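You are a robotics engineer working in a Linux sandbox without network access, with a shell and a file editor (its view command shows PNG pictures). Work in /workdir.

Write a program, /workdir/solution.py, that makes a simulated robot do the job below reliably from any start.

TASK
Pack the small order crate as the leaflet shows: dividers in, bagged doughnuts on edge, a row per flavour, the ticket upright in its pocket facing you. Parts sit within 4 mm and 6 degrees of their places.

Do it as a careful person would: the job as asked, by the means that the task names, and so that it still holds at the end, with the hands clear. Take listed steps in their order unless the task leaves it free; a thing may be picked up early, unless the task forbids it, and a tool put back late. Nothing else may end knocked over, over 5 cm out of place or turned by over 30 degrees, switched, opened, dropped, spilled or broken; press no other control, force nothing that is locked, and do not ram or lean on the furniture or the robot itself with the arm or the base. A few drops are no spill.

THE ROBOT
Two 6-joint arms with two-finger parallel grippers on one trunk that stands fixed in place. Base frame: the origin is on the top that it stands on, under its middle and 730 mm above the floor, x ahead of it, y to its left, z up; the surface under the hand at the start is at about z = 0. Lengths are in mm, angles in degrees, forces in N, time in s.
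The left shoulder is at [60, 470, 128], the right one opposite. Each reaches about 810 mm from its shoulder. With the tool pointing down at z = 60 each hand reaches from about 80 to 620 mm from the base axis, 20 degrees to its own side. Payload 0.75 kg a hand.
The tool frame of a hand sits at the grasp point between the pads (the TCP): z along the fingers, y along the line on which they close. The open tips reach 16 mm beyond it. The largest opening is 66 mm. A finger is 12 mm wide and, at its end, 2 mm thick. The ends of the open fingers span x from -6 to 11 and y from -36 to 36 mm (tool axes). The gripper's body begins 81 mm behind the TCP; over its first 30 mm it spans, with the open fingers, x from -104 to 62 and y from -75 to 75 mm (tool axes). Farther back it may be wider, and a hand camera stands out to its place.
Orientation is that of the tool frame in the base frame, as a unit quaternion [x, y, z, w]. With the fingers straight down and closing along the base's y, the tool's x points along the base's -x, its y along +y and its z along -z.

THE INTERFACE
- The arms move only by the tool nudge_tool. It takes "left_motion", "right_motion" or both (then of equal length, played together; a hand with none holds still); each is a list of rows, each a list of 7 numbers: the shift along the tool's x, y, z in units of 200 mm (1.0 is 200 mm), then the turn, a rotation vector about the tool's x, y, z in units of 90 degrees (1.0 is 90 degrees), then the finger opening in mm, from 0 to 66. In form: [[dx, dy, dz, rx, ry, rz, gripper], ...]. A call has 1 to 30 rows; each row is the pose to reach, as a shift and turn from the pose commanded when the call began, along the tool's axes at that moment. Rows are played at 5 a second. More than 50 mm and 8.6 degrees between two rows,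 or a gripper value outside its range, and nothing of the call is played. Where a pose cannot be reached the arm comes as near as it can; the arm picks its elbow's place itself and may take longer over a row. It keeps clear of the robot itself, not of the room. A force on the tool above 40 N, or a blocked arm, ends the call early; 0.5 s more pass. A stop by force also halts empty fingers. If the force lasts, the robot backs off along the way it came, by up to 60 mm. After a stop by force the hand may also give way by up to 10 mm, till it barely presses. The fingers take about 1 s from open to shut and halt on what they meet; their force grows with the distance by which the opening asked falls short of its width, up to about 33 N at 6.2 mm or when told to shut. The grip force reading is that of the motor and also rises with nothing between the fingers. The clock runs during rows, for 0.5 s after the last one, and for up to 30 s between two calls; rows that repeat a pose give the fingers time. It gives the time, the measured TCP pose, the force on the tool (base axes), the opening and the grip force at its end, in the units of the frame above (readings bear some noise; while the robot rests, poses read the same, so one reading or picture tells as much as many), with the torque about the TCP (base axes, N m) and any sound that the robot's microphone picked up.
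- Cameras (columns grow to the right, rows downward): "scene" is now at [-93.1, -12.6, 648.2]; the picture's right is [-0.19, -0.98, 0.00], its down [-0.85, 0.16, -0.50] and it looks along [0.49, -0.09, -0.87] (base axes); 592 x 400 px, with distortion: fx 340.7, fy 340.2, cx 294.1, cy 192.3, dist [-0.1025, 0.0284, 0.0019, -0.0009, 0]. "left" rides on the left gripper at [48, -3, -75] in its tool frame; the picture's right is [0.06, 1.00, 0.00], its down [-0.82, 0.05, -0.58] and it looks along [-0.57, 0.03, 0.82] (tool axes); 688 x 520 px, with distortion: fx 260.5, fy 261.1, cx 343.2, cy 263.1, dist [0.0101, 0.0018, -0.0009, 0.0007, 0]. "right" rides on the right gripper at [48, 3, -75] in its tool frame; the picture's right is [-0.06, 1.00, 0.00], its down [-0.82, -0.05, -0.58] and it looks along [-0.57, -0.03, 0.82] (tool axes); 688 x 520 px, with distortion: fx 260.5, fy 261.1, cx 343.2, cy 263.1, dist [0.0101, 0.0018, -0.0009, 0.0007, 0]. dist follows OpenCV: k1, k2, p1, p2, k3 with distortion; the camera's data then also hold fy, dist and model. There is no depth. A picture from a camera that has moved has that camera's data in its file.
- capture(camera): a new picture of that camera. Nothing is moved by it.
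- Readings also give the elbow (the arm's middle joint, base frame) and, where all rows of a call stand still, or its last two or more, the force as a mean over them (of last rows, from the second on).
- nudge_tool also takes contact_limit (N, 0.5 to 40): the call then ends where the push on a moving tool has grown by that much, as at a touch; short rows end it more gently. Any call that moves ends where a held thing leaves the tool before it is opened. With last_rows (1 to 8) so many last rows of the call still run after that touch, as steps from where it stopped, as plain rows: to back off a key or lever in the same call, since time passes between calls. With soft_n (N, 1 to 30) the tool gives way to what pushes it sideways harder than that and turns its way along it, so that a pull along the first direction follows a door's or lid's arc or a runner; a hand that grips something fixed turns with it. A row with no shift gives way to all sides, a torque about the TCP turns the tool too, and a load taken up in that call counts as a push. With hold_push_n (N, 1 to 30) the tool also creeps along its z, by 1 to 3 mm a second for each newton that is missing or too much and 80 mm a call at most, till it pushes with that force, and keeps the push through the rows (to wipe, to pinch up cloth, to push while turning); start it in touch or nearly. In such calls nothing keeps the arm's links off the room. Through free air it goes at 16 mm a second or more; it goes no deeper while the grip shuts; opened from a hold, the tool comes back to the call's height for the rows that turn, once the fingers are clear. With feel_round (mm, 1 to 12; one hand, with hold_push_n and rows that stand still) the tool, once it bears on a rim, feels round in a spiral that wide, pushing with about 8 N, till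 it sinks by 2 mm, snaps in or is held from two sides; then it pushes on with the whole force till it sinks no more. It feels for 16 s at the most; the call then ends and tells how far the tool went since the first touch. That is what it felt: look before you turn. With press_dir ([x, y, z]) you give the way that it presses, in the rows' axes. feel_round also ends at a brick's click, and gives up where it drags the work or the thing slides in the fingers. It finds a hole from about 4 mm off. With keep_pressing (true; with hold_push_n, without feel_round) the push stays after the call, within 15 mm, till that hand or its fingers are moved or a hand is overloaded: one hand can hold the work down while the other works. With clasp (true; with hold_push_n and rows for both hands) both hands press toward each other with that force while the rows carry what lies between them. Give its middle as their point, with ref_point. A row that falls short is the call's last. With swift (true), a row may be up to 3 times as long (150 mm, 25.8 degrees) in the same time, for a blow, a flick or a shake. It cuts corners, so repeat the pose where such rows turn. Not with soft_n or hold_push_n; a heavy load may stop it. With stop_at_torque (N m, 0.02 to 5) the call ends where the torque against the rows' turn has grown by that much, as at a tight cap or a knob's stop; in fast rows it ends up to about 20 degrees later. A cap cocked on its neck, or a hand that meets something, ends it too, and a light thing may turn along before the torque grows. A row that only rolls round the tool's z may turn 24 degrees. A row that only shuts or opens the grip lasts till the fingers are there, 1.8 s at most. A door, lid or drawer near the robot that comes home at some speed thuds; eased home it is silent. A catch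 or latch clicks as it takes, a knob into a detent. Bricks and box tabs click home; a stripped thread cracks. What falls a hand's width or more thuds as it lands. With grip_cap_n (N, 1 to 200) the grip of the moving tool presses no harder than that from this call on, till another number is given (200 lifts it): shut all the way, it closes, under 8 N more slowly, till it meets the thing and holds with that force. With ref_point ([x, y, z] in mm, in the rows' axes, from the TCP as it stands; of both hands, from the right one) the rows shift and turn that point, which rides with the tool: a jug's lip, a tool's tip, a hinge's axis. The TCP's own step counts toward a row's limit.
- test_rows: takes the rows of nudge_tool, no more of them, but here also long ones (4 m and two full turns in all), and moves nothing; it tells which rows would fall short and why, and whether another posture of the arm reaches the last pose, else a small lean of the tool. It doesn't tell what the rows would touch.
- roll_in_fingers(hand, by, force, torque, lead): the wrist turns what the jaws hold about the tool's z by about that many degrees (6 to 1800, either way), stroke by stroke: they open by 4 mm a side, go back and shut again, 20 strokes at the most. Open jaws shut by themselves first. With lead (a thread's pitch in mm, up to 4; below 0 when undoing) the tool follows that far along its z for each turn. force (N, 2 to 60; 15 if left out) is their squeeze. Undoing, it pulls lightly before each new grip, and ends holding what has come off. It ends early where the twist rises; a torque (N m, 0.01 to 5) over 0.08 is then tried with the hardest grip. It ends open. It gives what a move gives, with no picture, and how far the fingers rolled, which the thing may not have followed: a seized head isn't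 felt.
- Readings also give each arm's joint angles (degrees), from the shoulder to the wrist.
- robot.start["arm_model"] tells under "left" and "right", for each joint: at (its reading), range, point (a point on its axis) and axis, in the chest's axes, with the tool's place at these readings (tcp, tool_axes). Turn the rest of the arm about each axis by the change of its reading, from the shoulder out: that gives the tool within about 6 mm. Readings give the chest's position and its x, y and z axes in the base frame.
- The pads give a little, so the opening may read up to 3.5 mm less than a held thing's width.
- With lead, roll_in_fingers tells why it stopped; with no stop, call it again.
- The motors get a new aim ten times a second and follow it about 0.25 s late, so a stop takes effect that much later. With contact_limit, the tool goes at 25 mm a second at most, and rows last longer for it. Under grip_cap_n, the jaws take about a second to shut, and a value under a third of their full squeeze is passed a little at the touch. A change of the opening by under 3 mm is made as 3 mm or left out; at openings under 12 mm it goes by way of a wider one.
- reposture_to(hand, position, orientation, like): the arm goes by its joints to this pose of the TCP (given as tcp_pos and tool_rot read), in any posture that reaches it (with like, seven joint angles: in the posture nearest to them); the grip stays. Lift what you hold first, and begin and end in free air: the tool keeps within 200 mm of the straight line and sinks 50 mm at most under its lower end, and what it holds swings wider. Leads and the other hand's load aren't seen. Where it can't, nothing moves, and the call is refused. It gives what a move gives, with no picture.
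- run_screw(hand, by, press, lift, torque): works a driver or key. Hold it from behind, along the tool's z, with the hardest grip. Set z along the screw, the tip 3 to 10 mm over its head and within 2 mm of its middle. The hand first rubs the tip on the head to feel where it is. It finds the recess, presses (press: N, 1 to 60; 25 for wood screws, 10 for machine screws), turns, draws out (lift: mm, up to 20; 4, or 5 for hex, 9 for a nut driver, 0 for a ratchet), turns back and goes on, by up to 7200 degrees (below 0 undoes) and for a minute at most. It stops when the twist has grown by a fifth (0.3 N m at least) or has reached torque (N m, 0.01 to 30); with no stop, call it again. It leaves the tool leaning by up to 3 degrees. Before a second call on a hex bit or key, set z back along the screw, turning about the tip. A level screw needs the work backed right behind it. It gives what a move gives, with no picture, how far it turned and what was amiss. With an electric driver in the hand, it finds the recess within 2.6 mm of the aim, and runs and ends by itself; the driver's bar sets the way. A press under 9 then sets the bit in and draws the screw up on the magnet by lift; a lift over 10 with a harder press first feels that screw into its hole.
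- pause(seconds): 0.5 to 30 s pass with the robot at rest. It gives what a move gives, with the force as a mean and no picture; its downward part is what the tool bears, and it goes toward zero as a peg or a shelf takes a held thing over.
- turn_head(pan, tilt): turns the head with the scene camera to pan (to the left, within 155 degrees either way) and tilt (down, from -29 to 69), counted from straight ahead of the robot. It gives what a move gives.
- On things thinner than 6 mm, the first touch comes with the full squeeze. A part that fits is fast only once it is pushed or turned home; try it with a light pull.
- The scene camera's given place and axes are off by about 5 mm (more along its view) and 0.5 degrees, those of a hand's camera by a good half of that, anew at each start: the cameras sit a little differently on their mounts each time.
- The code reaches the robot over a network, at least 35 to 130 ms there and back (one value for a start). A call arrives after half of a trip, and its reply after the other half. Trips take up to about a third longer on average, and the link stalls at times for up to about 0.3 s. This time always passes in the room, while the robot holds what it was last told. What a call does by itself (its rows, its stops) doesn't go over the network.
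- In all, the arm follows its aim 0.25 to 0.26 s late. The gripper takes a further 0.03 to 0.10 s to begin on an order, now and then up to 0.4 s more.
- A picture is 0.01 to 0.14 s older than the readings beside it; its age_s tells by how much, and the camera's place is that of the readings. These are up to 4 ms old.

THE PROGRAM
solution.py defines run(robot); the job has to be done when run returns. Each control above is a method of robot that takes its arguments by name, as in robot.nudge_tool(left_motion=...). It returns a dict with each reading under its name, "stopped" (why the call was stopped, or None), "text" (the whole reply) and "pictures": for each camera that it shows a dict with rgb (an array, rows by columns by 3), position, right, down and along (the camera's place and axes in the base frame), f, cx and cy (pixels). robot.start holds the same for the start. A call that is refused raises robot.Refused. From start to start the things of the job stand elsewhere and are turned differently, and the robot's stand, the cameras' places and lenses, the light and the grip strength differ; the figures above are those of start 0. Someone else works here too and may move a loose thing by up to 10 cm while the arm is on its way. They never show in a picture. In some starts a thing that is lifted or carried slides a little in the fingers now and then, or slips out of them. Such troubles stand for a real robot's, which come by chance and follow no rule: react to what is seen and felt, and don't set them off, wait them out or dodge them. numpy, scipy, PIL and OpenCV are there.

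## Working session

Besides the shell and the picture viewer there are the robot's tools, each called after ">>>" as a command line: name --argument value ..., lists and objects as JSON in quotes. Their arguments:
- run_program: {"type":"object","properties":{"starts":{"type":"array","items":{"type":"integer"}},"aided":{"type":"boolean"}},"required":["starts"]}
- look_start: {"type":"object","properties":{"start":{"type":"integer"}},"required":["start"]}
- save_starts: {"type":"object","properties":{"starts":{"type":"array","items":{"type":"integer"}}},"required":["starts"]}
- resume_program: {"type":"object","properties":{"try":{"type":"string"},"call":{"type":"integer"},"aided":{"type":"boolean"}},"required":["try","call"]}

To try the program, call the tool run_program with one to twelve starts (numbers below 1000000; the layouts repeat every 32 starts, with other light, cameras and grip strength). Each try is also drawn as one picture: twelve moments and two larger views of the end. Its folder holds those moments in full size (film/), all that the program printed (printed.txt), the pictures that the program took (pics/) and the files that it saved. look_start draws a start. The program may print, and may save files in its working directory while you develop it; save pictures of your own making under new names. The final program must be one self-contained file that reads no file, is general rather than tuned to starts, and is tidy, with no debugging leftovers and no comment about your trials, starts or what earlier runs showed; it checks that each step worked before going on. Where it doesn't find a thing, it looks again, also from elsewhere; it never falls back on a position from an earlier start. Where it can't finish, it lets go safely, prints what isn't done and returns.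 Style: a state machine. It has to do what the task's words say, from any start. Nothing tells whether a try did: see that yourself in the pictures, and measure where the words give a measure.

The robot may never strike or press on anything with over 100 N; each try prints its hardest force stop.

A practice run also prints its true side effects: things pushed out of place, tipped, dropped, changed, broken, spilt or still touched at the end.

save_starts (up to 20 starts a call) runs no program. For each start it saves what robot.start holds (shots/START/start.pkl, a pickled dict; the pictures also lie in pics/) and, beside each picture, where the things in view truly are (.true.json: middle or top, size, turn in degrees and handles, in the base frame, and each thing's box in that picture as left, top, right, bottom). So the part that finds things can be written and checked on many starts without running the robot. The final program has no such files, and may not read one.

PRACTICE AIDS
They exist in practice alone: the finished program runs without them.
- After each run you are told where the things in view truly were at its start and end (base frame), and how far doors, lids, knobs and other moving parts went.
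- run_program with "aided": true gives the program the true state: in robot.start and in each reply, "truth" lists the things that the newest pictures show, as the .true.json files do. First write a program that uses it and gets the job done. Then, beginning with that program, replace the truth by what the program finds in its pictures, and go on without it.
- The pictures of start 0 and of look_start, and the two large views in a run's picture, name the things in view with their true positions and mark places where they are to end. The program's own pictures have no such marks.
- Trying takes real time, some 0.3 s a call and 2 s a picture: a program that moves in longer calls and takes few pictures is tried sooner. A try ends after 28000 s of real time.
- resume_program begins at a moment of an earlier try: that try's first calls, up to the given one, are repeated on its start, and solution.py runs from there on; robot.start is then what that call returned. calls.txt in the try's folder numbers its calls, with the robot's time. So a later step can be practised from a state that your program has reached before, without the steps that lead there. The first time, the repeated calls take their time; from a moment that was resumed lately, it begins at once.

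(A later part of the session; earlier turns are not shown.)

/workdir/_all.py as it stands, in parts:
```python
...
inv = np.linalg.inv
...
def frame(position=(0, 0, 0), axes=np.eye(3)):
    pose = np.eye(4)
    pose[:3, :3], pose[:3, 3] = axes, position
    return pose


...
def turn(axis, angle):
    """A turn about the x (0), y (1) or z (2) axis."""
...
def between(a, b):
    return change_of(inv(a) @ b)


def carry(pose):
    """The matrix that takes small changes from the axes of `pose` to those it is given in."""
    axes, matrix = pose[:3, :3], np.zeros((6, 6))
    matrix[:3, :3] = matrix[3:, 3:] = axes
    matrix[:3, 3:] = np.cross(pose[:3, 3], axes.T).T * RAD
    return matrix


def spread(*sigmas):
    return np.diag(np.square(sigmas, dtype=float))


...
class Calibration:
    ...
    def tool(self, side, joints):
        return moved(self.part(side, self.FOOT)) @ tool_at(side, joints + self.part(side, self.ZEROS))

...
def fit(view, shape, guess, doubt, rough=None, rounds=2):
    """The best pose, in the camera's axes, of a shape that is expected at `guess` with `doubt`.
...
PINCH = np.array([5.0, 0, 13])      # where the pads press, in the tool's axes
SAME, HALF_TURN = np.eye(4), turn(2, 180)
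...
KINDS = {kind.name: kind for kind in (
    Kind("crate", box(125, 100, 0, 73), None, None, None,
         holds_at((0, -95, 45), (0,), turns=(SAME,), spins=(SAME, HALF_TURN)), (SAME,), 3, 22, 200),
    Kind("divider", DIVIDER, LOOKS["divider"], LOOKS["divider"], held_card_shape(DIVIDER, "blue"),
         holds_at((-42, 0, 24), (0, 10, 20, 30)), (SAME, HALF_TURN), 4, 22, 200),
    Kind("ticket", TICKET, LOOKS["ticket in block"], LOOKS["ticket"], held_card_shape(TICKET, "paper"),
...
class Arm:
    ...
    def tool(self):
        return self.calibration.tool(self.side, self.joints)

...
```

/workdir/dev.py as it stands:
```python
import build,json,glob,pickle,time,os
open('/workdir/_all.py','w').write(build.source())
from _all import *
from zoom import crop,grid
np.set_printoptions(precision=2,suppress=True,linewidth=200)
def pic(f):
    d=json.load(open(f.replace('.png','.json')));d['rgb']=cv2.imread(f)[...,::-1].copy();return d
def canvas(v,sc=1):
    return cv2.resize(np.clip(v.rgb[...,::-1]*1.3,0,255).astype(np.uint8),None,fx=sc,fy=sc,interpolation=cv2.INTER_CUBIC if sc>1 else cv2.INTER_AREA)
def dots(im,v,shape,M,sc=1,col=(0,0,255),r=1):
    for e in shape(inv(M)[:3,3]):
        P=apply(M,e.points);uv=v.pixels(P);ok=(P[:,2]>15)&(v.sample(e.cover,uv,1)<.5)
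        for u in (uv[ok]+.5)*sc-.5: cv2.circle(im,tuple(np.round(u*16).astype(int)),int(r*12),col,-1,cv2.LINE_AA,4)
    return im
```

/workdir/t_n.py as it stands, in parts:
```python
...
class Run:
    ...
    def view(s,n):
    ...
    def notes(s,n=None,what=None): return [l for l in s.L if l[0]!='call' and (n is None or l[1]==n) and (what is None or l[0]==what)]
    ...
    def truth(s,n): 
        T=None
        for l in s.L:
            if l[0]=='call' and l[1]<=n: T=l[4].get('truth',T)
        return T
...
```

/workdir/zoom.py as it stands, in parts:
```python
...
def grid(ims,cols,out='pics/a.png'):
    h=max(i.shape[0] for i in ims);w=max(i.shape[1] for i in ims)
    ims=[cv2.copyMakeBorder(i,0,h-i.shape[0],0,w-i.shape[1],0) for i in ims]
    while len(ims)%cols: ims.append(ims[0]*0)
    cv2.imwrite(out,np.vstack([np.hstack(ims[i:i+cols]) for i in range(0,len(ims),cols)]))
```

```bash
cd /workdir && ls runs && grep -n "" runs/016_start18/notes.txt | sed -n 20,75p; grep -n "" runs/016_start10/notes.txt | tail -25
```

```text
002_start8
004_start2
005_start2
006_start14
007_start2
008_start17
008_start25
008_start7
009_start12
009_start8
010_start8
011_start2
012_start0
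012_start2
012_start3
012_start6
013_start0
013_start1
013_start3
014_start3
015_start0
015_start1
015_start6
016_start10
016_start12
016_start18
016_start9
017_start2
018_start2
019_start2
20:      chocolate [ 470.9 -312.4] true-err [ 3.7 -0.5  0.   3.4] tilt 0 
21:      chocolate [427.1 206.7] true-err [-1.3  3.1  0.   4.4] tilt 0 
22:      pineapple [ 329.2 -461.6] true-err [-2.6 -1.2  0.  -2.7] tilt 0 
23:      pineapple [ 145.9 -344.3] true-err [ 2.1  1.7  0.  -4.9] tilt 0 
24:      pineapple [465.6  27.1] true-err [-0.3  4.1  0.  12.2] tilt 0 
25:      blueberry [338.6  -4. ] true-err [-2.9 -3.7  0.   3.3] tilt 0 
26:      blueberry [ 386.2 -461.9] true-err [-2.9 -1.2  0.  -0.6] tilt 0 
27:      divider [ 263.6 -543.4] true-err [-2.5 -0.9  0.  -1.3] tilt 0 
28:      divider [ 259.2 -583.1] true-err [-2.1 -1.1  0.  -1.3] tilt 0 
29:      ticket [192.7 220.9] true-err [-0.9 -0.2  0.   2. ] tilt 0
30:[24] plan crate [ 239.  -178.7] right lean 0 True cost 4.3 [ 280. -190.] true-err [ 0.7 -0.8  0.   0.2] tilt 0
31:[28] crate right 0.71 [-0.8 -0.4  0.  -0.   0.  -0.1]
32:[31] crate right 0.67 [-0.1  1.1 -0.6 -0.1 -0.1  0. ]
33:[36] grasp 2.5
34:[39] carried true-err [ -1.5  -1.9 130.5   0.3] tilt 2
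35:  reply nudge_tool {'stopped in row 8 (right hand)': "the force on the tool changed by as much as was asked; the commanded pose now lies on the row's line, as far along as the tool got"}
36:[48] crate right 0.72 [ 2.3  0.8  0.   0.  -0.  -0.3]
37:[48] plan divider [ 263.6 -543.4] right lean 0 True cost 0.2 the left divider true-err [-2.5 -0.9  0.  -1.3] tilt 0
38:[50] part 0.58 score 0.58 [8.4 5.  0.  0.  0.  1.2] true-err [ 6.   3.9  0.  -0.1] tilt 0
39:[53] part 0.87 score 0.87 [-0.  -0.8  0.   0.   0.   0.1] true-err [ 6.   3.1  0.  -0.1] tilt 0
40:[58] grasp 2.9
41:[63] crate right 0.79 [-0.8  0.5 -0.6  0.1  0.2  0. ]
42:[63] held 0.55 [-0.3 -0.2 -0.1] slid +0.5 [-0.4 -0.7  0.2] true-err [ 0.3 -1.1 -1.   0.6] tilt 0
43:[66] hover [ 0.2  0.   1.3 -0.  -0.1  0.1]
44:[67] entered True [-0.5 -0.6 58.9 -0.  -0.1  0.1] w 2.9
45:[68] seated True [ 0.   0.3  0.8 -0.  -0.   0.1] w 2.9
46:[73] crate right 0.78 [-0.7 -0.   0.3  0.   0.   0.1]
47:[73] check the left divider 0.39 score 0.32 [ 0.3 -0.   0. ] true-err [-0.5 -0.4 -0.5 -0. ] tilt 0
48:[73] plan divider [ 259.2 -583.1] right lean 0 True cost 0.2 the right divider true-err [-2.1 -1.1  0.  -0.3] tilt 0
49:[76] part 0.45 score 0.41 [8.6 4.  0.  0.  0.  1. ] true-err [6.5 2.9 0.  0.8] tilt 0
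50:[79] part 0.54 score 0.54 [-0.1  0.   0.   0.   0.   0.2] true-err [6.3 2.9 0.  1. ] tilt 0
51:[84] grasp 2.9
52:[89] crate right 0.68 [-0.3 -1.7  0.1 -0.   0.   0.1]
53:[89] held 0.55 [-0.1 -0.4 -0.2] slid +0.8 [-0.1 -0.7 -0.1] true-err [ 1.3 -1.5 -0.8  0.6] tilt 1
54:[92] hover [-0.5  0.   0.4 -0.1  0.1 -0.1]
55:[93] entered True [ 0.3  1.  60.7  0.3 -0.3 -0.4] w 2.9
56:  reply nudge_tool {'stopped in row 13 (right hand)': "the force on the tool changed by as much as was asked; the commanded pose now lies on the row's line, as far along as the tool got"}
57:  reply nudge_tool {'stopped in row 4 (right hand)': "the force on the tool changed by as much as was asked; the commanded pose now lies on the row's line, as far along as the tool got"}
58:  reply nudge_tool {'stopped in row 3 (right hand)': "the force on the tool changed by as much as was asked; the commanded pose now lies on the row's line, as far along as the tool got"}
59:[98] seated False [-1.5  1.  15.4  0.7 -0.2  0.1] w 2.9
60:[103] crate right 0.65 [-1.3 -4.   0.2 -0.1  0.1  0.3]
61:[103] held 0.03 [-0. -0.  0.] slid +4.8 [-1.5 -0.5  0. ] true-err [  6.7   0.  -18.1  -0.4] tilt 22
62:[110] hover [-0.4  1.2 -0.6  0.2 -0.1  0. ]
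63:[111] entered True [ 0.   2.4 59.1  0.1  0.1  0.1] w 2.9
64:  reply nudge_tool {'stopped in row 15 (right hand)': "the force on the tool changed by as much as was asked; the commanded pose now lies on the row's line, as far along as the tool got"}
65:  reply nudge_tool {'stopped in row 2 (right hand)': "the force on the tool changed by as much as was asked; the commanded pose now lies on the row's line, as far along as the tool got"}
66:  reply nudge_tool {'stopped in row 3 (right hand)': "the force on the tool changed by as much as was asked; the commanded pose now lies on the row's line, as far along as the tool got"}
67:[116] seated False [ 0.3  1.9 13.6  0.1 -0.1 -0.3] w 2.9
68:[121] crate right 0.70 [-1.1  0.5  0.2  0.   0.1  0.5]
69:[121] held 0.02 [-0.  0.  0.] slid +3.7 [-1.9 -0.7 -0.4] true-err [  7.    0.1 -20.3  -0.5] tilt 25
70:[124] hover [ 1.4 -0.1  1.5 -0.2 -0.1 -0.1]
71:[125] entered True [ 1.2 -1.  59.2 -0.1 -0.3 -0.1] w 2.9
72:  reply nudge_tool {'stopped in row 14 (right hand)': "the force on the tool changed by as much as was asked; the commanded pose now lies on the row's line, as far along as the tool got"}
73:  reply nudge_tool {'stopped in row 3 (right hand)': "the force on the tool changed by as much as was asked; the commanded pose now lies on the row's line, as far along as the tool got"}
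74:  reply nudge_tool {'stopped in row 2 (right hand)': "the force on the tool changed by as much as was asked; the commanded pose now lies on the row's line, as far along as the tool got"}
75:[130] seated False [ 1.7  0.3 12.5  0.4 -0.9 -0.2] w 2.9
43:[81] crate scene 0.47 [ 0.1 -0.3  0.1  0.  -0.   0. ]
44:[81] TROUBLE align: the right arm cannot reach there
45:[97] crate scene 0.47 [ 0.1 -0.1  0.1  0.  -0.  -0. ]
46:[97] TROUBLE align: the right arm cannot reach there
47:[112] crate scene 0.46 [ 0.1 -0.2  0.   0.  -0.  -0. ]
48:[112] TROUBLE align: the right arm cannot reach there
49:^
50:  File "solution.py", line 1097, in follow
51:    raise Trouble(f"the {self.side} arm cannot reach there")
52:<run_path>.Trouble: the right arm cannot reach there
53:
54:During handling of the above exception, another exception occurred:
55:
56:Traceback (most recent call last):
57:  File "solution.py", line 1703, in run
58:    try: _run(spy)
59:         ~~~~^^^^^
60:  File "solution.py", line 1639, in run
61:    note(job, "TROUBLE", None, f"{state}: {trouble}")
62:    ~~~~^^^^^^^^^^^^^^^^^^^^^^^^^^^^^^^^^^^^^^^^^^^^^
63:  File "solution.py", line 1688, in note
64:    if job.total > 7 or job.troubles > 3: raise SystemError("dev limit")
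65:                                          ^^^^^^^^^^^^^^^^^^^^^^^^^^^^^^
66:SystemError: dev limit
67:
```

```bash
cd /workdir && export OMP_NUM_THREADS=1 OPENBLAS_NUM_THREADS=1 && cat > t_wide.py <<'E'
from t_n import *
ims=[]
for a in sys.argv[1:]:
    run,n=a.split(':');n=int(n);R=Run(run);v=R.view(n);l=R.notes(n,'held')[0];sc=1
    kind=KINDS[l[7]];sh=kind.held_shape;guess=l[6]
    grip=kind.holds[0].tool
    lever=carry(grip@frame(PINCH))
    im=canvas(v,sc)
    for (al,dn,sw,ro),col in zip(((4,6,7,3),(4,6,20,9),(8,12,20,9)),((0,255,0),(255,0,255),(0,255,255))):
        t=time.time();f=fit(v,sh,guess,lever@spread(al,.2,dn,.3,sw,.3)@lever.T,rounds=ro)
        print(a,al,dn,sw,'%.2f %.1f'%(f.share,f.score),between(guess,f.pose),'%.1fs'%(time.time()-t))
        dots(im,v,sh,f.pose,sc,col)
    ims.append(im)
grid(ims,2)
E
python t_wide.py 016_start18:103 016_start18:121 016_start18:89 016_start18:63
```

```text
016_start18:103 4 6 7 0.16 -4.2 [-1.76  0.03 -0.46  0.    0.46  0.03] 0.3s
016_start18:103 4 6 20 0.28 1.6 [-3.33  0.01 -5.52  0.    7.08  0.01] 0.7s
016_start18:103 8 12 20 0.28 1.5 [-3.12  0.   -5.95  0.    6.44  0.  ] 0.7s
016_start18:121 4 6 7 0.13 -5.8 [-2.45  0.03 -0.98  0.    0.81  0.03] 0.3s
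016_start18:121 4 6 20 0.29 1.7 [-4.12  0.01 -5.97 -0.    7.52  0.01] 0.7s
016_start18:121 8 12 20 0.28 1.3 [-3.73 -0.01 -5.79  0.    5.95 -0.01] 0.7s
016_start18:89 4 6 7 0.61 16.6 [-0.3  -0.03 -2.57  0.01  1.27 -0.02] 0.3s
016_start18:89 4 6 20 0.61 17.1 [-0.37 -0.02 -3.04  0.01  1.62 -0.01] 0.7s
016_start18:89 8 12 20 0.62 17.4 [-0.43 -0.01 -3.64  0.01  2.06  0.  ] 0.7s
016_start18:63 4 6 7 0.61 17.0 [-0.59 -0.02 -2.2   0.01  1.31 -0.01] 0.3s
016_start18:63 4 6 20 0.61 17.1 [-0.62 -0.01 -2.48  0.01  1.5  -0.  ] 0.7s
016_start18:63 8 12 20 0.62 17.7 [-0.73 -0.   -3.21  0.01  2.02  0.01] 0.7s
```

View /workdir/pics/a.png

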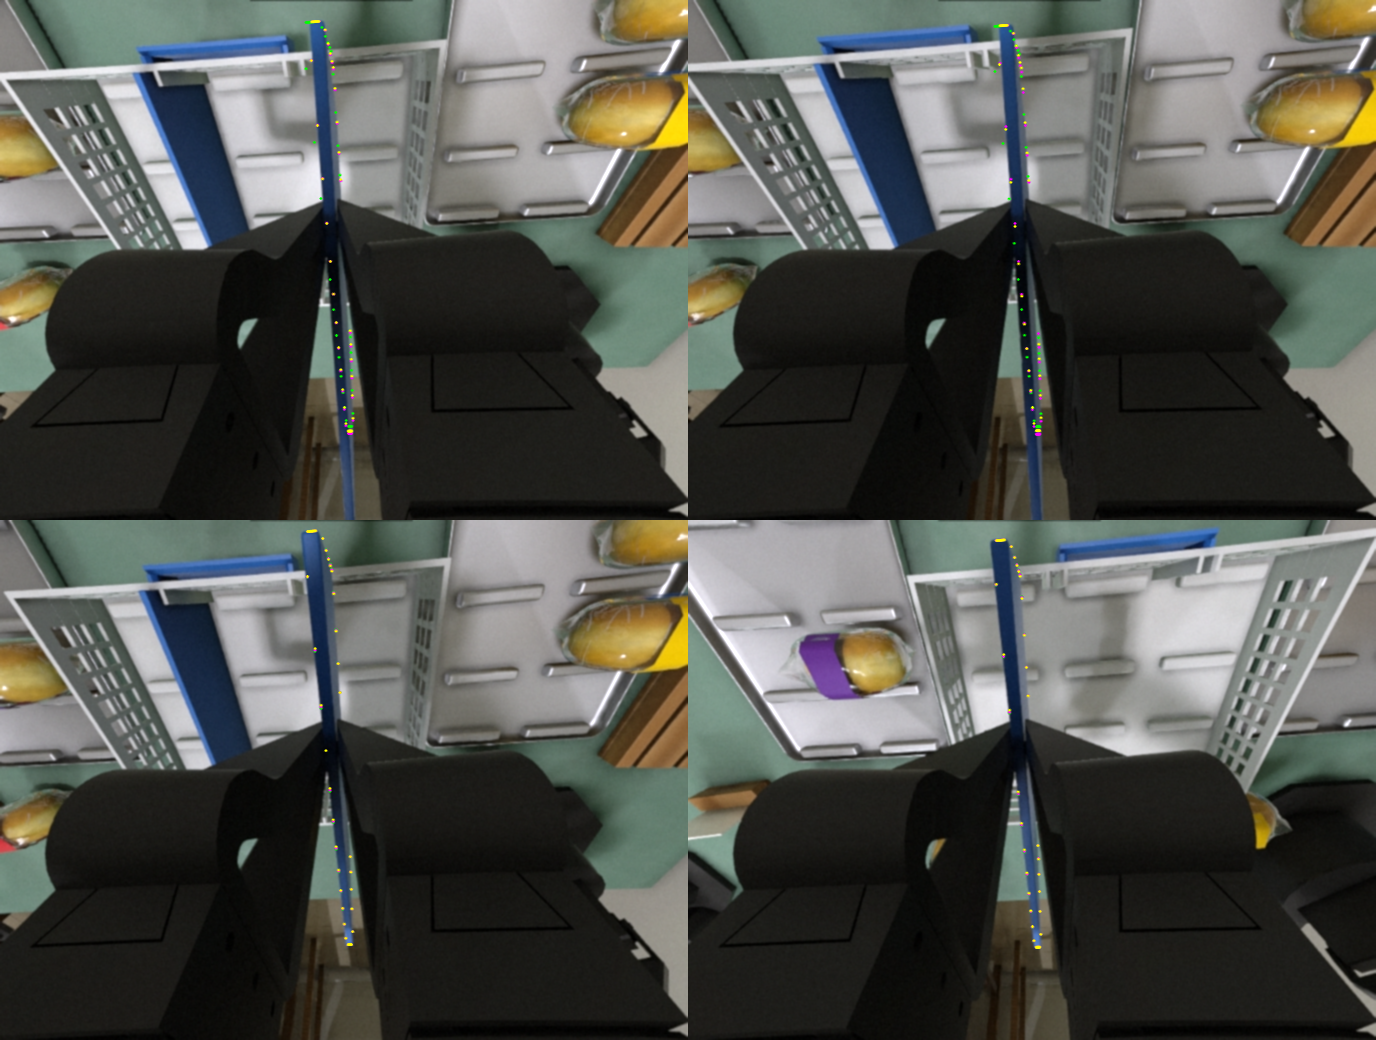

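```bash
cd /workdir && export OMP_NUM_THREADS=1 OPENBLAS_NUM_THREADS=1 && cat > t_wide.py <<'E'
from t_n import *
ims=[]
for a in sys.argv[1:]:
    run,n=a.split(':');n=int(n);R=Run(run);v=R.view(n);l=R.notes(n,'held')[0];sc=1
    kind=KINDS[l[7]];sh=kind.held_shape;guess=l[6]
    pin=kind.holds[0].tool@frame(PINCH)
    lever=carry(pin)
    im=canvas(v,sc)
    for sw in (-32,-24,-16,-8,0,8,16,24,32):
        g=guess@pin@turn(1,sw)@inv(pin)
        f=fit(v,sh,g,lever@spread(3,.2,3,.3,5,.3)@lever.T,rounds=1)
        print(a,sw,'%.2f %.1f'%(f.share,f.score),between(guess@pin,f.pose@pin)[[0,2,4]])
E
python t_wide.py 016_start18:103 016_start18:121 016_start18:89
```

```text
016_start18:103 -32 0.09 -3.1 [  0.08  -0.13 -32.61]
016_start18:103 -24 0.03 -6.3 [  0.07  -0.16 -24.36]
016_start18:103 -16 0.03 -7.1 [ -0.35  -0.04 -15.73]
016_start18:103 -8 0.06 -9.1 [ 0.9   0.07 -7.33]
016_start18:103 0 0.15 -5.2 [1.52 0.22 0.67]
016_start18:103 8 0.29 1.9 [-0.19 -0.01  7.92]
016_start18:103 16 0.24 -1.1 [-2.2  -0.14 12.24]
016_start18:103 24 0.21 -4.2 [-4.51  0.44 15.83]
016_start18:103 32 0.01 -11.6 [ 0.01  0.01 32.01]
016_start18:121 -32 0.08 -3.5 [ -0.08   0.13 -31.86]
016_start18:121 -24 0.04 -6.2 [  0.01  -0.02 -24.19]
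016_start18:121 -16 0.02 -7.3 [ -0.01   0.03 -15.94]
016_start18:121 -8 0.02 -10.7 [ 0.01 -0.04 -8.1 ]
016_start18:121 0 0.12 -6.7 [2.13 0.24 0.6 ]
016_start18:121 8 0.29 2.0 [0.42 0.01 8.26]
016_start18:121 16 0.25 -0.5 [-1.69 -0.14 12.74]
016_start18:121 24 0.00 -12.1 [-0. -0. 24.]
016_start18:121 32 0.00 -12.0 [ 0.  0. 32.]
016_start18:89 -32 0.13 -2.3 [ -0.01   0.01 -32.81]
016_start18:89 -24 0.05 -5.8 [ -0.06   0.14 -23.94]
016_start18:89 -16 0.09 -5.1 [ -0.21  -0.04 -15.77]
016_start18:89 -8 0.46 9.4 [ 0.62 -1.64 -3.43]
016_start18:89 0 0.59 15.8 [-0.06  1.23  0.66]
016_start18:89 8 0.60 16.0 [-0.77  2.74  3.11]
016_start18:89 16 0.07 -9.0 [ 0.    0.   15.88]
016_start18:89 24 0.04 -10.2 [-0.01  0.03 23.97]
016_start18:89 32 0.04 -10.0 [ 0.    0.03 31.98]
```

```bash
cd /workdir && export OMP_NUM_THREADS=1 OPENBLAS_NUM_THREADS=1 && cat > t_wide2.py <<'E'
from t_n import *
ims=[]
for a,sw in (('016_start18:103',-22),('016_start18:103',22),('016_start18:89',0)):
    run,n=a.split(':');n=int(n);R=Run(run);v=R.view(n);l=R.notes(n,'held')[0];sc=2
    kind=KINDS[l[7]];sh=kind.held_shape;guess=l[6]
    pin=kind.holds[0].tool@frame(PINCH)
    im=canvas(v,sc)
    g=guess@pin@turn(1,sw)@inv(pin)
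    dots(im,v,sh,g,sc,(0,255,255),2)
    print(inv(g)[:3,3], [t for t in R.truth(n) if 'divider' in t['name']][:2])
    ims.append(im[:,2*230:2*440])
grid(ims,3)
E
python t_wide2.py
```

```text
[105.29  -6.2   59.37] [{'name': 'crate divider', 'centre': [278.0, -147.0, 42.0], 'size': [4.0, 185.0, 76.0], 'yaw': 90.0, 'tilt': 0, 'foot_top_z': [4.0, 80.0]}, {'name': 'crate divider', 'centre': [275.0, -251.0, 159.0], 'size': [4.0, 185.0, 76.0], 'yaw': 90.0, 'tilt': 22, 'foot_top_z': [89.0, 229.0]}]
[ 39.38  -6.2  151.76] [{'name': 'crate divider', 'centre': [278.0, -147.0, 42.0], 'size': [4.0, 185.0, 76.0], 'yaw': 90.0, 'tilt': 0, 'foot_top_z': [4.0, 80.0]}, {'name': 'crate divider', 'centre': [275.0, -251.0, 159.0], 'size': [4.0, 185.0, 76.0], 'yaw': 90.0, 'tilt': 22, 'foot_top_z': [89.0, 229.0]}]
[ 80.89  -6.21 111.8 ] [{'name': 'crate divider', 'centre': [283.0, -149.0, 42.0], 'size': [4.0, 185.0, 76.0], 'yaw': 90.0, 'tilt': 0, 'foot_top_z': [4.0, 80.0]}, {'name': 'crate divider', 'centre': [284.0, -250.0, 143.0], 'size': [4.0, 185.0, 76.0], 'yaw': 89.0, 'tilt': 1, 'foot_top_z': [104.0, 182.0]}]
```

View /workdir/pics/a.png

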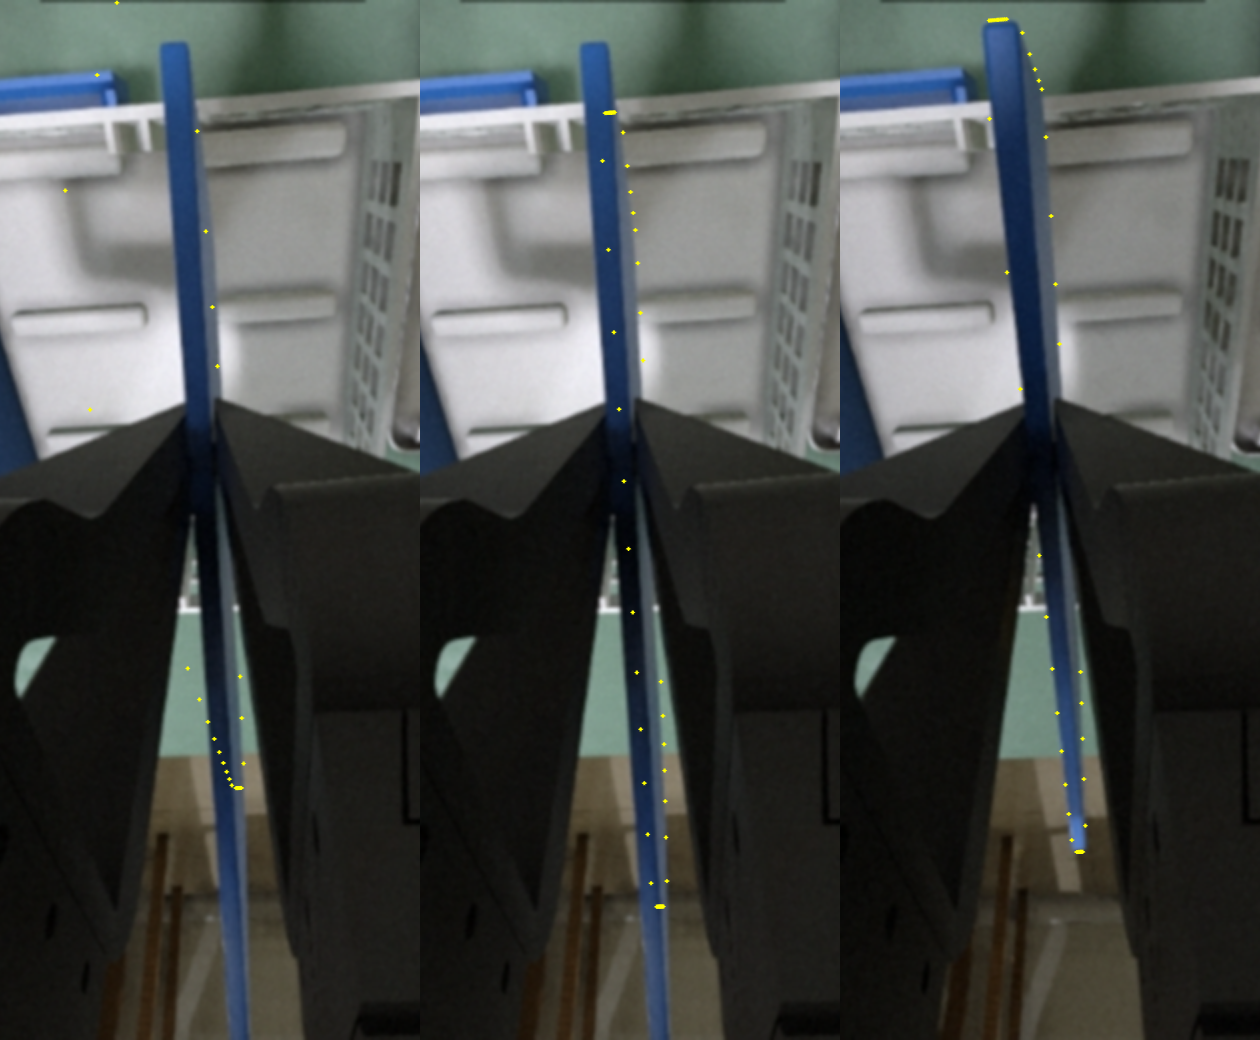

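```bash
cd /workdir && export OMP_NUM_THREADS=1 OPENBLAS_NUM_THREADS=1 && cat > t_wide.py <<'E'
from t_n import *
ims=[]
for a in sys.argv[1:]:
    run,n=a.split(':');n=int(n);R=Run(run);v=R.view(n);l=R.notes(n,'held')[0];sc=1
    kind=KINDS[l[7]];sh=kind.held_shape;guess=l[6]
    pin=(HALF_TURN if inv(guess)[0,3]>0 else SAME)@kind.holds[0].tool@frame(PINCH)
    lever=carry(pin)
    for (al,dn,sw,ro) in ((4,6,7,3),(4,6,20,9),(8,12,20,9)):
        t=time.time();f=fit(v,sh,guess,lever@spread(al,.2,dn,.3,sw,.3)@lever.T,rounds=ro)
        print(a,al,dn,sw,'%.2f %.1f'%(f.share,f.score),between(guess@pin,f.pose@pin)[[0,2,4]],'%.1fs'%(time.time()-t))
    for sw in (-30,-15,0,15,30):
        g=guess@pin@turn(1,sw)@inv(pin)
        f=fit(v,sh,g,lever@spread(4,.2,6,.3,7,.3)@lever.T,rounds=3)
        print(a,sw,'%.2f %.1f'%(f.share,f.score),between(guess@pin,f.pose@pin)[[0,2,4]])
E
python t_wide.py 016_start18:103 016_start18:121 016_start18:89
```

```text
016_start18:103 4 6 7 0.14 -5.4 [-1.56  0.43 -0.07] 0.3s
016_start18:103 4 6 20 0.28 1.5 [ -1.79   0.71 -13.51] 0.7s
016_start18:103 8 12 20 0.26 0.3 [ -2.3   -0.63 -10.66] 0.7s
016_start18:103 -30 0.37 3.9 [  1.34  -0.49 -29.18]
016_start18:103 -15 0.31 3.0 [ -1.5    0.59 -16.31]
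016_start18:103 0 0.14 -5.4 [-1.56  0.43 -0.07]
016_start18:103 15 0.01 -8.0 [-0.01 -0.04 14.97]
016_start18:103 30 0.04 -6.6 [-0.31 -0.54 29.91]
016_start18:121 4 6 7 0.11 -6.9 [-2.11  0.44  0.32] 0.3s
016_start18:121 4 6 20 0.03 -10.8 [-1.35 -0.02  2.7 ] 0.7s
016_start18:121 8 12 20 0.13 -5.6 [-2.39  0.48 -1.01] 0.7s
016_start18:121 -30 0.35 3.4 [  0.8   -0.07 -29.72]
016_start18:121 -15 0.28 1.1 [ -2.19   1.02 -16.07]
016_start18:121 0 0.11 -6.9 [-2.11  0.44  0.32]
016_start18:121 15 0.01 -7.9 [-0.04 -0.15 14.89]
016_start18:121 30 0.01 -7.3 [ 0.02  0.03 30.  ]
016_start18:89 4 6 7 0.56 14.6 [-0.09  0.65  0.07] 0.3s
016_start18:89 4 6 20 0.56 14.6 [-0.09  0.63  0.08] 0.7s
016_start18:89 8 12 20 0.63 17.8 [ 0.29  4.24 -1.62] 0.7s
016_start18:89 -30 0.24 -0.5 [  2.78  -1.52 -28.07]
016_start18:89 -15 0.62 15.7 [ 0.34  4.68 -1.84]
016_start18:89 0 0.56 14.6 [-0.09  0.65  0.07]
016_start18:89 15 0.50 9.9 [-0.53 -3.84  2.15]
016_start18:89 30 0.02 -7.0 [-0.22 -0.37 29.8 ]
```

```bash
cd /workdir && ls runs/018_start2 runs/018_start2/pics | head -40; cat runs/017_start2/notes.txt | tail -n +25 | cut -c1-170; echo; cat runs/018_start2/notes.txt | tail -n +25 | cut -c1-170; echo; cat runs/019_start2/notes.txt | tail -n +25 | cut -c1-170
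```

```text
runs/018_start2:
calls.txt
film
film.png
log.pkl
notes.txt
pics
printed.txt
solution.py

runs/018_start2/pics:
000_left.json
000_left.png
000_right.json
000_right.png
000_scene.json
000_scene.png
009_scene.json
009_scene.png
011_scene.json
011_scene.png
013_scene.json
013_scene.png
016_right.json
016_right.png
018_right.json
018_right.png
021_right.json
021_right.png
026_left.json
026_left.png
028_left.json
028_left.png
031_left.json
031_left.png
035_left.json
035_left.png
042_left.json
042_left.png
045_left.json
      blueberry [ 386. -358.] true-err [ 1.  -1.   0.   3.8] tilt 0 
      blueberry [328.5 138.8] true-err [ 3.8 -0.5  0.   0.9] tilt 0 
      divider [ 299.4 -513.1] true-err [-1.6  2.9  0.  -0.3] tilt 0 
      divider [ 300.3 -473.1] true-err [-1.7  2.9  0.  -0.3] tilt 0 
      ticket [303.4 356.6] true-err [0.6 1.3 0.  0.3] tilt 0
[28] part 0.50 score 0.42 [-2.2 -0.1  0.   0.   0.   1. ] true-err [-1.4  4.   0.  -2.8] tilt 0
before pineapple tcp [ 150.4 -276.   166.3] w 0.0 F [0.6, 2.5, 1.2] [139.0, -264.0, 36.0] 44.0 0 [0.0, 72.0]
offset [-3.8  1.9  0. ] -4.843799591064453
knocked tcp [ 135.5 -261.9  145.5] w 0.0 F [0.9, 0.4, -2.3] [85.0, -208.0, 21.0] 44.0 90 [0.0, 41.0]
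down True tcp [  61.4 -182.6   34.2] w 65.6 F [-0.4, -0.7, 2.1] [92.0, -213.0, 21.0] 44.0 90 [0.0, 41.0]
pinched tcp [  61.8 -182.1   34.5] w 0.0 F [0.4, 0.9, -0.7] [96.0, -217.0, 21.0] 43.0 90 [0.0, 41.0]
arc 15 tcp [  66.4 -189.4   48.1] w 0.0 F [0.4, 2.5, -1.4] [99.0, -220.0, 21.0] 44.0 90 [0.0, 41.0]
arc 30 tcp [  73.5 -197.1   61.8] w 0.0 F [-0.2, 3.0, -1.6] [99.0, -220.0, 21.0] 44.0 90 [0.0, 41.0]
arc 45 tcp [  84.  -207.1   71.3] w 0.0 F [-0.2, 2.7, -0.2] [99.0, -220.0, 21.0] 44.0 90 [0.0, 41.0]
arc 60 tcp [  95.1 -219.1   76.9] w 0.0 F [-0.7, 3.3, -0.3] [99.0, -220.0, 21.0] 44.0 90 [0.0, 41.0]
arc 75 tcp [ 107.7 -231.1   78.2] w 0.0 F [-0.3, 2.7, -1.4] [99.0, -220.0, 21.0] 44.0 90 [0.0, 41.0]
arc 90 tcp [ 118.5 -243.4   74.2] w 0.0 F [1.1, 3.9, 0.2] [99.0, -220.0, 21.0] 44.0 90 [0.0, 41.0]
after tcp [ 118.9 -243.7  143.9] w 65.8 F [-0.2, 0.6, -2.4] [99.0, -220.0, 21.0] 44.0 90 [0.0, 41.0]
[55] part 0.45 score 0.44 [-4.6 -4.3  0.   0.   0.   1.4] true-err [-2.7 -2.1  0.  -2. ] tilt 0
before chocolate tcp [233.6 360.2 168. ] w 0.0 F [2.1, -0.4, 0.2] [217.0, 349.0, 36.0] -54.0 0 [0.0, 72.0]
offset [ 3.2 -0.9  0. ] -4.649999618530273
knocked tcp [219.8 348.2 144. ] w 0.0 F [-0.5, -0.6, -2.1] [126.0, 307.0, 21.0] -55.0 90 [0.0, 41.0]
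down True tcp [101.7 287.8  33.7] w 66.0 F [0.3, -0.7, 1.4] [130.0, 312.0, 21.0] -51.0 90 [0.0, 41.0]
pinched tcp [102.2 288.2  33.5] w 0.0 F [0.0, -0.4, -0.3] [148.0, 313.0, 21.0] -23.0 90 [0.0, 41.0]
arc 15 tcp [108.5 292.   50.5] w 0.0 F [-0.4, 0.2, -2.5] [149.0, 313.0, 21.0] -23.0 90 [0.0, 41.0]
arc 30 tcp [118.1 297.1  62.5] w 0.0 F [-0.8, -0.8, -3.2] [149.0, 313.0, 21.0] -23.0 90 [0.0, 41.0]
arc 45 tcp [130.  306.5  74.4] w 0.0 F [0.3, -0.6, -1.9] [149.0, 313.0, 21.0] -23.0 90 [0.0, 41.0]
arc 60 tcp [141.3 314.9  80. ] w 0.0 F [-0.5, -0.1, -2.1] [149.0, 313.0, 21.0] -23.0 90 [0.0, 41.0]
arc 75 tcp [157.5 325.1  81.7] w 0.0 F [-0.9, -0.4, -2.0] [149.0, 313.0, 21.0] -23.0 90 [0.0, 41.0]
arc 90 tcp [171.1 335.9  77.8] w 0.0 F [0.1, -0.4, 1.9] [149.0, 313.0, 21.0] -23.0 90 [0.0, 41.0]
after tcp [171.6 336.7 145. ] w 65.8 F [1.1, -0.3, -2.3] [149.0, 313.0, 21.0] -23.0 90 [0.0, 41.0]
[81] part 0.53 score 0.50 [5.  0.3 0.  0.  0.  5.2] true-err [ 3.3 -2.6  0.  -0.7] tilt 0
before chocolate tcp [130.9 192.  167.3] w 0.0 F [-0.3, 2.8, -0.7] [143.0, 179.0, 36.0] -136.0 0 [0.0, 72.0]
offset [4.2 0.4 0. ] -4.09844970703125
knocked tcp [145.8 178.  146.2] w 0.0 F [-0.4, 0.0, -1.8] [190.0, 118.0, 21.0] -135.0 88 [-1.0, 44.0]
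down True tcp [211.8  97.9  33.9] w 65.8 F [-2.4, 0.7, 13.8] [180.0, 125.0, 21.0] -125.0 90 [0.0, 41.0]
pinched tcp [212.1  98.5  33.9] w 0.0 F [0.9, -1.4, -0.5] [174.0, 145.0, 21.0] -98.0 90 [0.0, 41.0]
arc 15 tcp [209.1 103.9  47.8] w 0.0 F [1.3, -4.0, -1.1] [173.0, 146.0, 21.0] -99.0 90 [0.0, 41.0]
arc 30 tcp [201.5 111.7  59.4] w 0.0 F [1.7, -3.5, -1.9] [173.0, 146.0, 21.0] -99.0 90 [0.0, 41.0]
arc 45 tcp [191.2 122.2  67.4] w 0.0 F [1.2, -3.3, -0.9] [173.0, 146.0, 21.0] -99.0 90 [0.0, 41.0]
arc 60 tcp [181.1 131.6  73.7] w 0.0 F [1.9, -3.1, -1.0] [173.0, 146.0, 21.0] -99.0 90 [0.0, 41.0]
arc 75 tcp [168.1 143.4  73.7] w 0.0 F [0.8, -2.6, -0.2] [173.0, 146.0, 21.0] -99.0 90 [0.0, 41.0]
arc 90 tcp [157.6 154.4  70.7] w 0.0 F [1.7, -3.4, -0.3] [173.0, 146.0, 21.0] -99.0 90 [0.0, 41.0]
after tcp [155.2 154.5 140.7] w 66.0 F [0.4, 0.3, -1.9] [173.0, 146.0, 21.0] -99.0 90 [0.0, 41.0]

      blueberry [ 385.3 -357.4] true-err [ 1.6 -0.3  0.   3.7] tilt 0 
      blueberry [329.2 139.9] true-err [ 4.9 -1.2  0.   0.6] tilt 0 
      divider [ 299.2 -513.4] true-err [-1.9  2.5  0.  -0.2] tilt 0 
      divider [ 300.  -473.4] true-err [-2.   2.5  0.  -0.2] tilt 0 
      ticket [300.6 358.3] true-err [-1.6 -1.1  0.   1. ] tilt 0
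[27] part 0.55 score 0.55 [-4.3 -7.3  0.   0.   0.  -0.4] true-err [-3.1 -4.4  0.   0.5] tilt 0
before chocolate tip [198.  333.8 140.8] F [1.9, -2.7, 0.9] [217.0, 349.0, 36.0] -54.0 0 [0.0, 72.0]
offset [5.4 0.1 0. ] 1.1390705498910623 [0.8 0.6 0. ]
knocked tip [239.2 361.4 109.7] F [0.0, -1.0, -1.8] [150.0, 305.0, 21.0] -57.0 90 [0.0, 41.0]
TRIAL 32 30 25
touch tip [130.7 287.3  32.4] F [-0.5, -2.1, -1.3] [154.0, 307.0, 21.0] -57.0 90 [0.0, 41.0]
arc 10 tip [138.4 294.3  43.7] F [-0.1, -3.0, -1.5] [156.0, 309.0, 21.0] -55.0 90 [0.0, 41.0]
arc 20 tip [149.8 300.4  53.8] F [-1.0, -2.6, -1.1] [156.0, 309.0, 21.0] -55.0 90 [0.0, 41.0]
arc 35 tip [166.6 313.1  67.9] F [0.8, -4.0, -0.9] [156.0, 309.0, 21.0] -55.0 90 [0.0, 41.0]
arc 50 tip [188.3 327.   75.2] F [-1.5, -2.4, -0.4] [156.0, 309.0, 21.0] -55.0 90 [0.0, 41.0]
arc 70 tip [216.5 344.2  77.7] F [0.5, -2.6, -0.2] [156.0, 309.0, 21.0] -55.0 90 [0.0, 41.0]
after tip [194.3 331.7 122.9] F [0.5, 0.1, -2.5] [156.0, 309.0, 21.0] -55.0 90 [0.0, 41.0]
back tip [141.1 294.2 110.5] F [1.1, -0.6, -2.4] [85.0, 260.0, 21.0] -55.0 90 [0.0, 41.0]
TRIAL 32 30 60
touch tip [ 65.2 242.8  32.1] F [-1.2, -3.3, -0.9] [89.0, 262.0, 21.0] -55.0 90 [0.0, 41.0]
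arc 10 tip [ 77.3 251.8  42.4] F [-0.8, -2.6, -0.8] [92.0, 265.0, 21.0] -54.0 90 [0.0, 41.0]
arc 20 tip [ 92.4 261.   53.6] F [-1.5, -3.3, -0.3] [92.0, 265.0, 21.0] -54.0 90 [0.0, 41.0]
arc 35 tip [116.7 277.6  67.4] F [-0.6, -3.4, -0.3] [92.0, 265.0, 21.0] -54.0 90 [0.0, 41.0]
arc 50 tip [140.7 295.5  75. ] F [-0.1, -2.9, -0.8] [92.0, 265.0, 21.0] -54.0 90 [0.0, 41.0]
arc 70 tip [177.7 321.7  77.8] F [0.2, -2.4, 0.0] [92.0, 265.0, 21.0] -54.0 90 [0.0, 41.0]
after tip [158.2 307.  121.7] F [1.3, -0.9, -2.8] [92.0, 265.0, 21.0] -54.0 90 [0.0, 41.0]
back tip [ 77.5 251.6 109.3] F [0.6, -0.7, -2.8] [21.0, 213.0, 21.0] -55.0 90 [0.0, 41.0]
TRIAL 20 30 30
touch tip [  1.6 195.2  19.3] F [-1.6, -4.2, -1.5] [26.0, 215.0, 21.0] -56.0 90 [0.0, 41.0]
arc 10 tip [  9.1 201.3  32.9] F [-2.2, -3.4, -1.5] [33.0, 221.0, 21.0] -55.0 90 [0.0, 41.0]
arc 20 tip [ 16.2 207.8  43.3] F [-1.8, -3.1, -1.1] [36.0, 223.0, 21.0] -54.0 90 [0.0, 41.0]
arc 35 tip [ 34.3 218.4  57.1] F [0.2, -2.5, -1.1] [36.0, 223.0, 21.0] -54.0 90 [0.0, 41.0]
arc 50 tip [ 52.3 231.4  68. ] F [-1.4, -3.1, -0.8] [36.0, 223.0, 21.0] -54.0 90 [0.0, 41.0]
arc 70 tip [ 81.  251.5  74.7] F [-1.5, -3.3, -1.0] [36.0, 223.0, 21.0] -54.0 90 [0.0, 41.0]
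after tip [ 60.4 236.9 118.9] F [0.6, -0.1, -2.6] [36.0, 223.0, 21.0] -54.0 90 [0.0, 41.0]
back tip [ 22.  208.9 109.8] F [0.3, -0.8, -2.9] [-34.0, 171.0, 21.0] -55.0 90 [0.0, 41.0]
TRIAL 8 30 30
touch tip [-57.5 152.2  10.5] F [-5.8, -3.8, 4.5] [-34.0, 171.0, 21.0] -55.0 90 [0.0, 41.0]
arc 10 tip [-46.3 158.3  18.2] F [-1.9, -3.3, -1.3] [-21.0, 177.0, 21.0] -55.0 90 [0.0, 41.0]
arc 20 tip [-39.7 163.3  30.4] F [-2.0, -3.1, -1.1] [-15.0, 182.0, 21.0] -55.0 90 [0.0, 41.0]
arc 35 tip [-24.7 174.4  46. ] F [-1.1, -4.0, -0.9] [-9.0, 185.0, 21.0] -53.0 90 [0.0, 41.0]
arc 50 tip [ -8.1 186.   57.8] F [-2.1, -3.1, -1.2] [-9.0, 185.0, 21.0] -53.0 90 [0.0, 41.0]
arc 70 tip [ 19.4 203.1  69.6] F [-1.9, -3.8, 0.2] [-9.0, 185.0, 21.0] -53.0 90 [0.0, 41.0]
after tip [ -0.9 188.9 114.2] F [1.7, 2.0, -1.8] [-9.0, 185.0, 21.0] -53.0 90 [0.0, 41.0]
  reply nudge_tool {'heard': 'thud'}
  reply nudge_tool {'heard': 'thud'}
back tip [-23.2 170.5 109.2] F [0.3, 0.6, -2.5] [143.0, 179.0, 36.0] -136.0 0 [0.0, 72.0]
knocked tip [163.5 191.5 110.5] F [0.6, -0.4, -2.9] [127.0, 163.0, 36.0] -135.0 0 [0.0, 72.0]

      blueberry [ 386.8 -358.7] true-err [ 0.3 -1.8  0.   3.2] tilt 0 
      blueberry [329.1 139.5] true-err [ 4.5 -1.1  0.   0.5] tilt 0 
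      divider [ 299.9 -472.5] true-err [ 2.2 -3.5  0.  -0.2] tilt 0 
      divider [ 299.1 -512.4] true-err [ 2.  -3.5  0.  -0.2] tilt 0 
      ticket [300.9 358. ] true-err [-1.2 -0.9  0.   1. ] tilt 0
[27] part 0.55 score 0.55 [-3.7 -7.4  0.   0.   0.  -0.1] true-err [-3.  -4.6  0.   0.8] tilt 0
before chocolate tip [198.2 333.5 140.7] F [1.9, -2.7, 0.9] [217.0, 349.0, 36.0] -54.0 0 [0.0, 72.0]
offset [5.5 0.3 0. ] 1.2436034557662055 [0.8 0.6 0. ]
knocked tip [229.9 355.  110.1] F [0.8, -0.7, -2.7] [154.0, 306.0, 21.0] -53.0 90 [0.0, 41.0]
TRIAL 10 3 15
touch tip [156.1 306.5  39. ] F [0.4, -2.7, 0.0] [155.0, 307.0, 21.0] -54.0 90 [0.0, 41.0]
press z -2.9 tip [158.1 307.5  32.4] F [-1.9, -1.1, 6.7] [157.0, 308.0, 21.0] -53.0 90 [0.0, 41.0]
arc 10 tip [164.  313.9  38.6] F [2.0, -3.1, -0.9] [160.0, 311.0, 21.0] -54.0 90 [0.0, 41.0]
arc 20 tip [174.7 320.3  44. ] F [-2.8, 2.2, -0.9] [160.0, 311.0, 21.0] -54.0 90 [0.0, 41.0]
arc 32 tip [186.  328.9  49.6] F [-1.6, 0.7, -0.8] [160.0, 311.0, 21.0] -54.0 90 [0.0, 41.0]
arc 50 tip [207.5 344.9  59.4] F [-2.5, 0.5, -0.7] [160.0, 311.0, 21.0] -54.0 90 [0.0, 41.0]
arc 70 tip [227.7 360.9  63.3] F [-2.2, 0.4, -0.1] [160.0, 311.0, 21.0] -54.0 90 [0.0, 41.0]
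after tip [229.2 361.6 122.9] F [0.6, 0.7, -2.8] [160.0, 311.0, 21.0] -54.0 90 [0.0, 41.0]
TRIAL 18 3 15
touch tip [162.1 311.2  34.9] F [0.7, -2.9, -0.7] [162.0, 312.0, 21.0] -54.0 90 [0.0, 41.0]
press z -1.5 tip [162.4 311.3  29.2] F [0.1, 0.1, 6.4] [162.0, 312.0, 21.0] -54.0 90 [0.0, 41.0]
arc 10 tip [168.  317.5  34.1] F [1.1, -2.3, -0.4] [168.0, 317.0, 21.0] -54.0 90 [0.0, 41.0]
arc 20 tip [178.6 321.3  40.5] F [-0.7, 0.2, -1.6] [170.0, 318.0, 21.0] -55.0 90 [0.0, 41.0]
arc 32 tip [189.1 330.4  45.5] F [-2.8, 0.5, -0.2] [170.0, 318.0, 21.0] -55.0 90 [0.0, 41.0]
arc 50 tip [208.5 346.3  56.8] F [-2.5, -0.3, -1.0] [170.0, 318.0, 21.0] -55.0 90 [0.0, 41.0]
arc 70 tip [229.7 359.6  64.3] F [-3.0, 1.2, -0.6] [170.0, 318.0, 21.0] -55.0 90 [0.0, 41.0]
after tip [230.  360.  124.5] F [0.3, 0.3, -2.4] [170.0, 318.0, 21.0] -55.0 90 [0.0, 41.0]
TRIAL 10 5 5
touch tip [172.2 319.7  39.2] F [1.6, -2.8, 0.0] [171.0, 319.0, 21.0] -55.0 90 [0.0, 41.0]
press z -3.5 tip [174.2 319.6  31.7] F [-0.9, 0.6, 8.1] [173.0, 320.0, 21.0] -55.0 89 [0.0, 42.0]
arc 10 tip [180.1 323.   37.9] F [0.2, -0.6, -3.1] [176.0, 322.0, 21.0] -56.0 90 [0.0, 41.0]
arc 20 tip [187.1 329.4  42.9] F [-2.1, 1.6, -1.6] [176.0, 322.0, 21.0] -56.0 90 [0.0, 41.0]
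arc 32 tip [195.7 336.1  46.4] F [-2.6, 0.8, -0.1] [176.0, 322.0, 21.0] -56.0 90 [0.0, 41.0]
arc 50 tip [216.5 348.9  56.5] F [-3.1, -0.2, -0.4] [176.0, 322.0, 21.0] -56.0 90 [0.0, 41.0]
arc 70 tip [236.9 364.5  60.6] F [-3.1, -0.9, 0.2] [176.0, 322.0, 21.0] -56.0 90 [0.0, 41.0]
after tip [237.6 364.4 121. ] F [0.1, -0.1, -3.0] [176.0, 322.0, 21.0] -56.0 90 [0.0, 41.0]
TRIAL 14 1.5 25
touch tip [178.1 322.3  38.9] F [0.0, -2.1, 0.6] [178.0, 323.0, 21.0] -56.0 90 [0.0, 41.0]
press z -1.3 tip [178.1 322.8  31.7] F [0.3, -0.9, 1.5] [178.0, 323.0, 21.0] -56.0 90 [0.0, 41.0]
arc 10 tip [188.5 328.6  39. ] F [0.8, -0.9, -2.6] [185.0, 327.0, 21.0] -57.0 90 [0.0, 41.0]
arc 20 tip [200.3 336.9  43. ] F [-1.7, 1.6, 0.0] [185.0, 327.0, 21.0] -57.0 90 [0.0, 41.0]
arc 32 tip [212.9 345.9  47.4] F [-2.3, 1.2, -1.9] [185.0, 327.0, 21.0] -57.0 90 [0.0, 41.0]
arc 50 tip [236.  362.6  59. ] F [-4.0, 0.3, -0.2] [185.0, 327.0, 21.0] -57.0 90 [0.0, 41.0]
arc 70 tip [258.  376.9  65.6] F [-3.2, -0.7, 0.9] [185.0, 327.0, 21.0] -57.0 90 [0.0, 41.0]
after tip [258.6 377.1 125.3] F [1.0, 0.1, -2.0] [185.0, 327.0, 21.0] -57.0 90 [0.0, 41.0]
```

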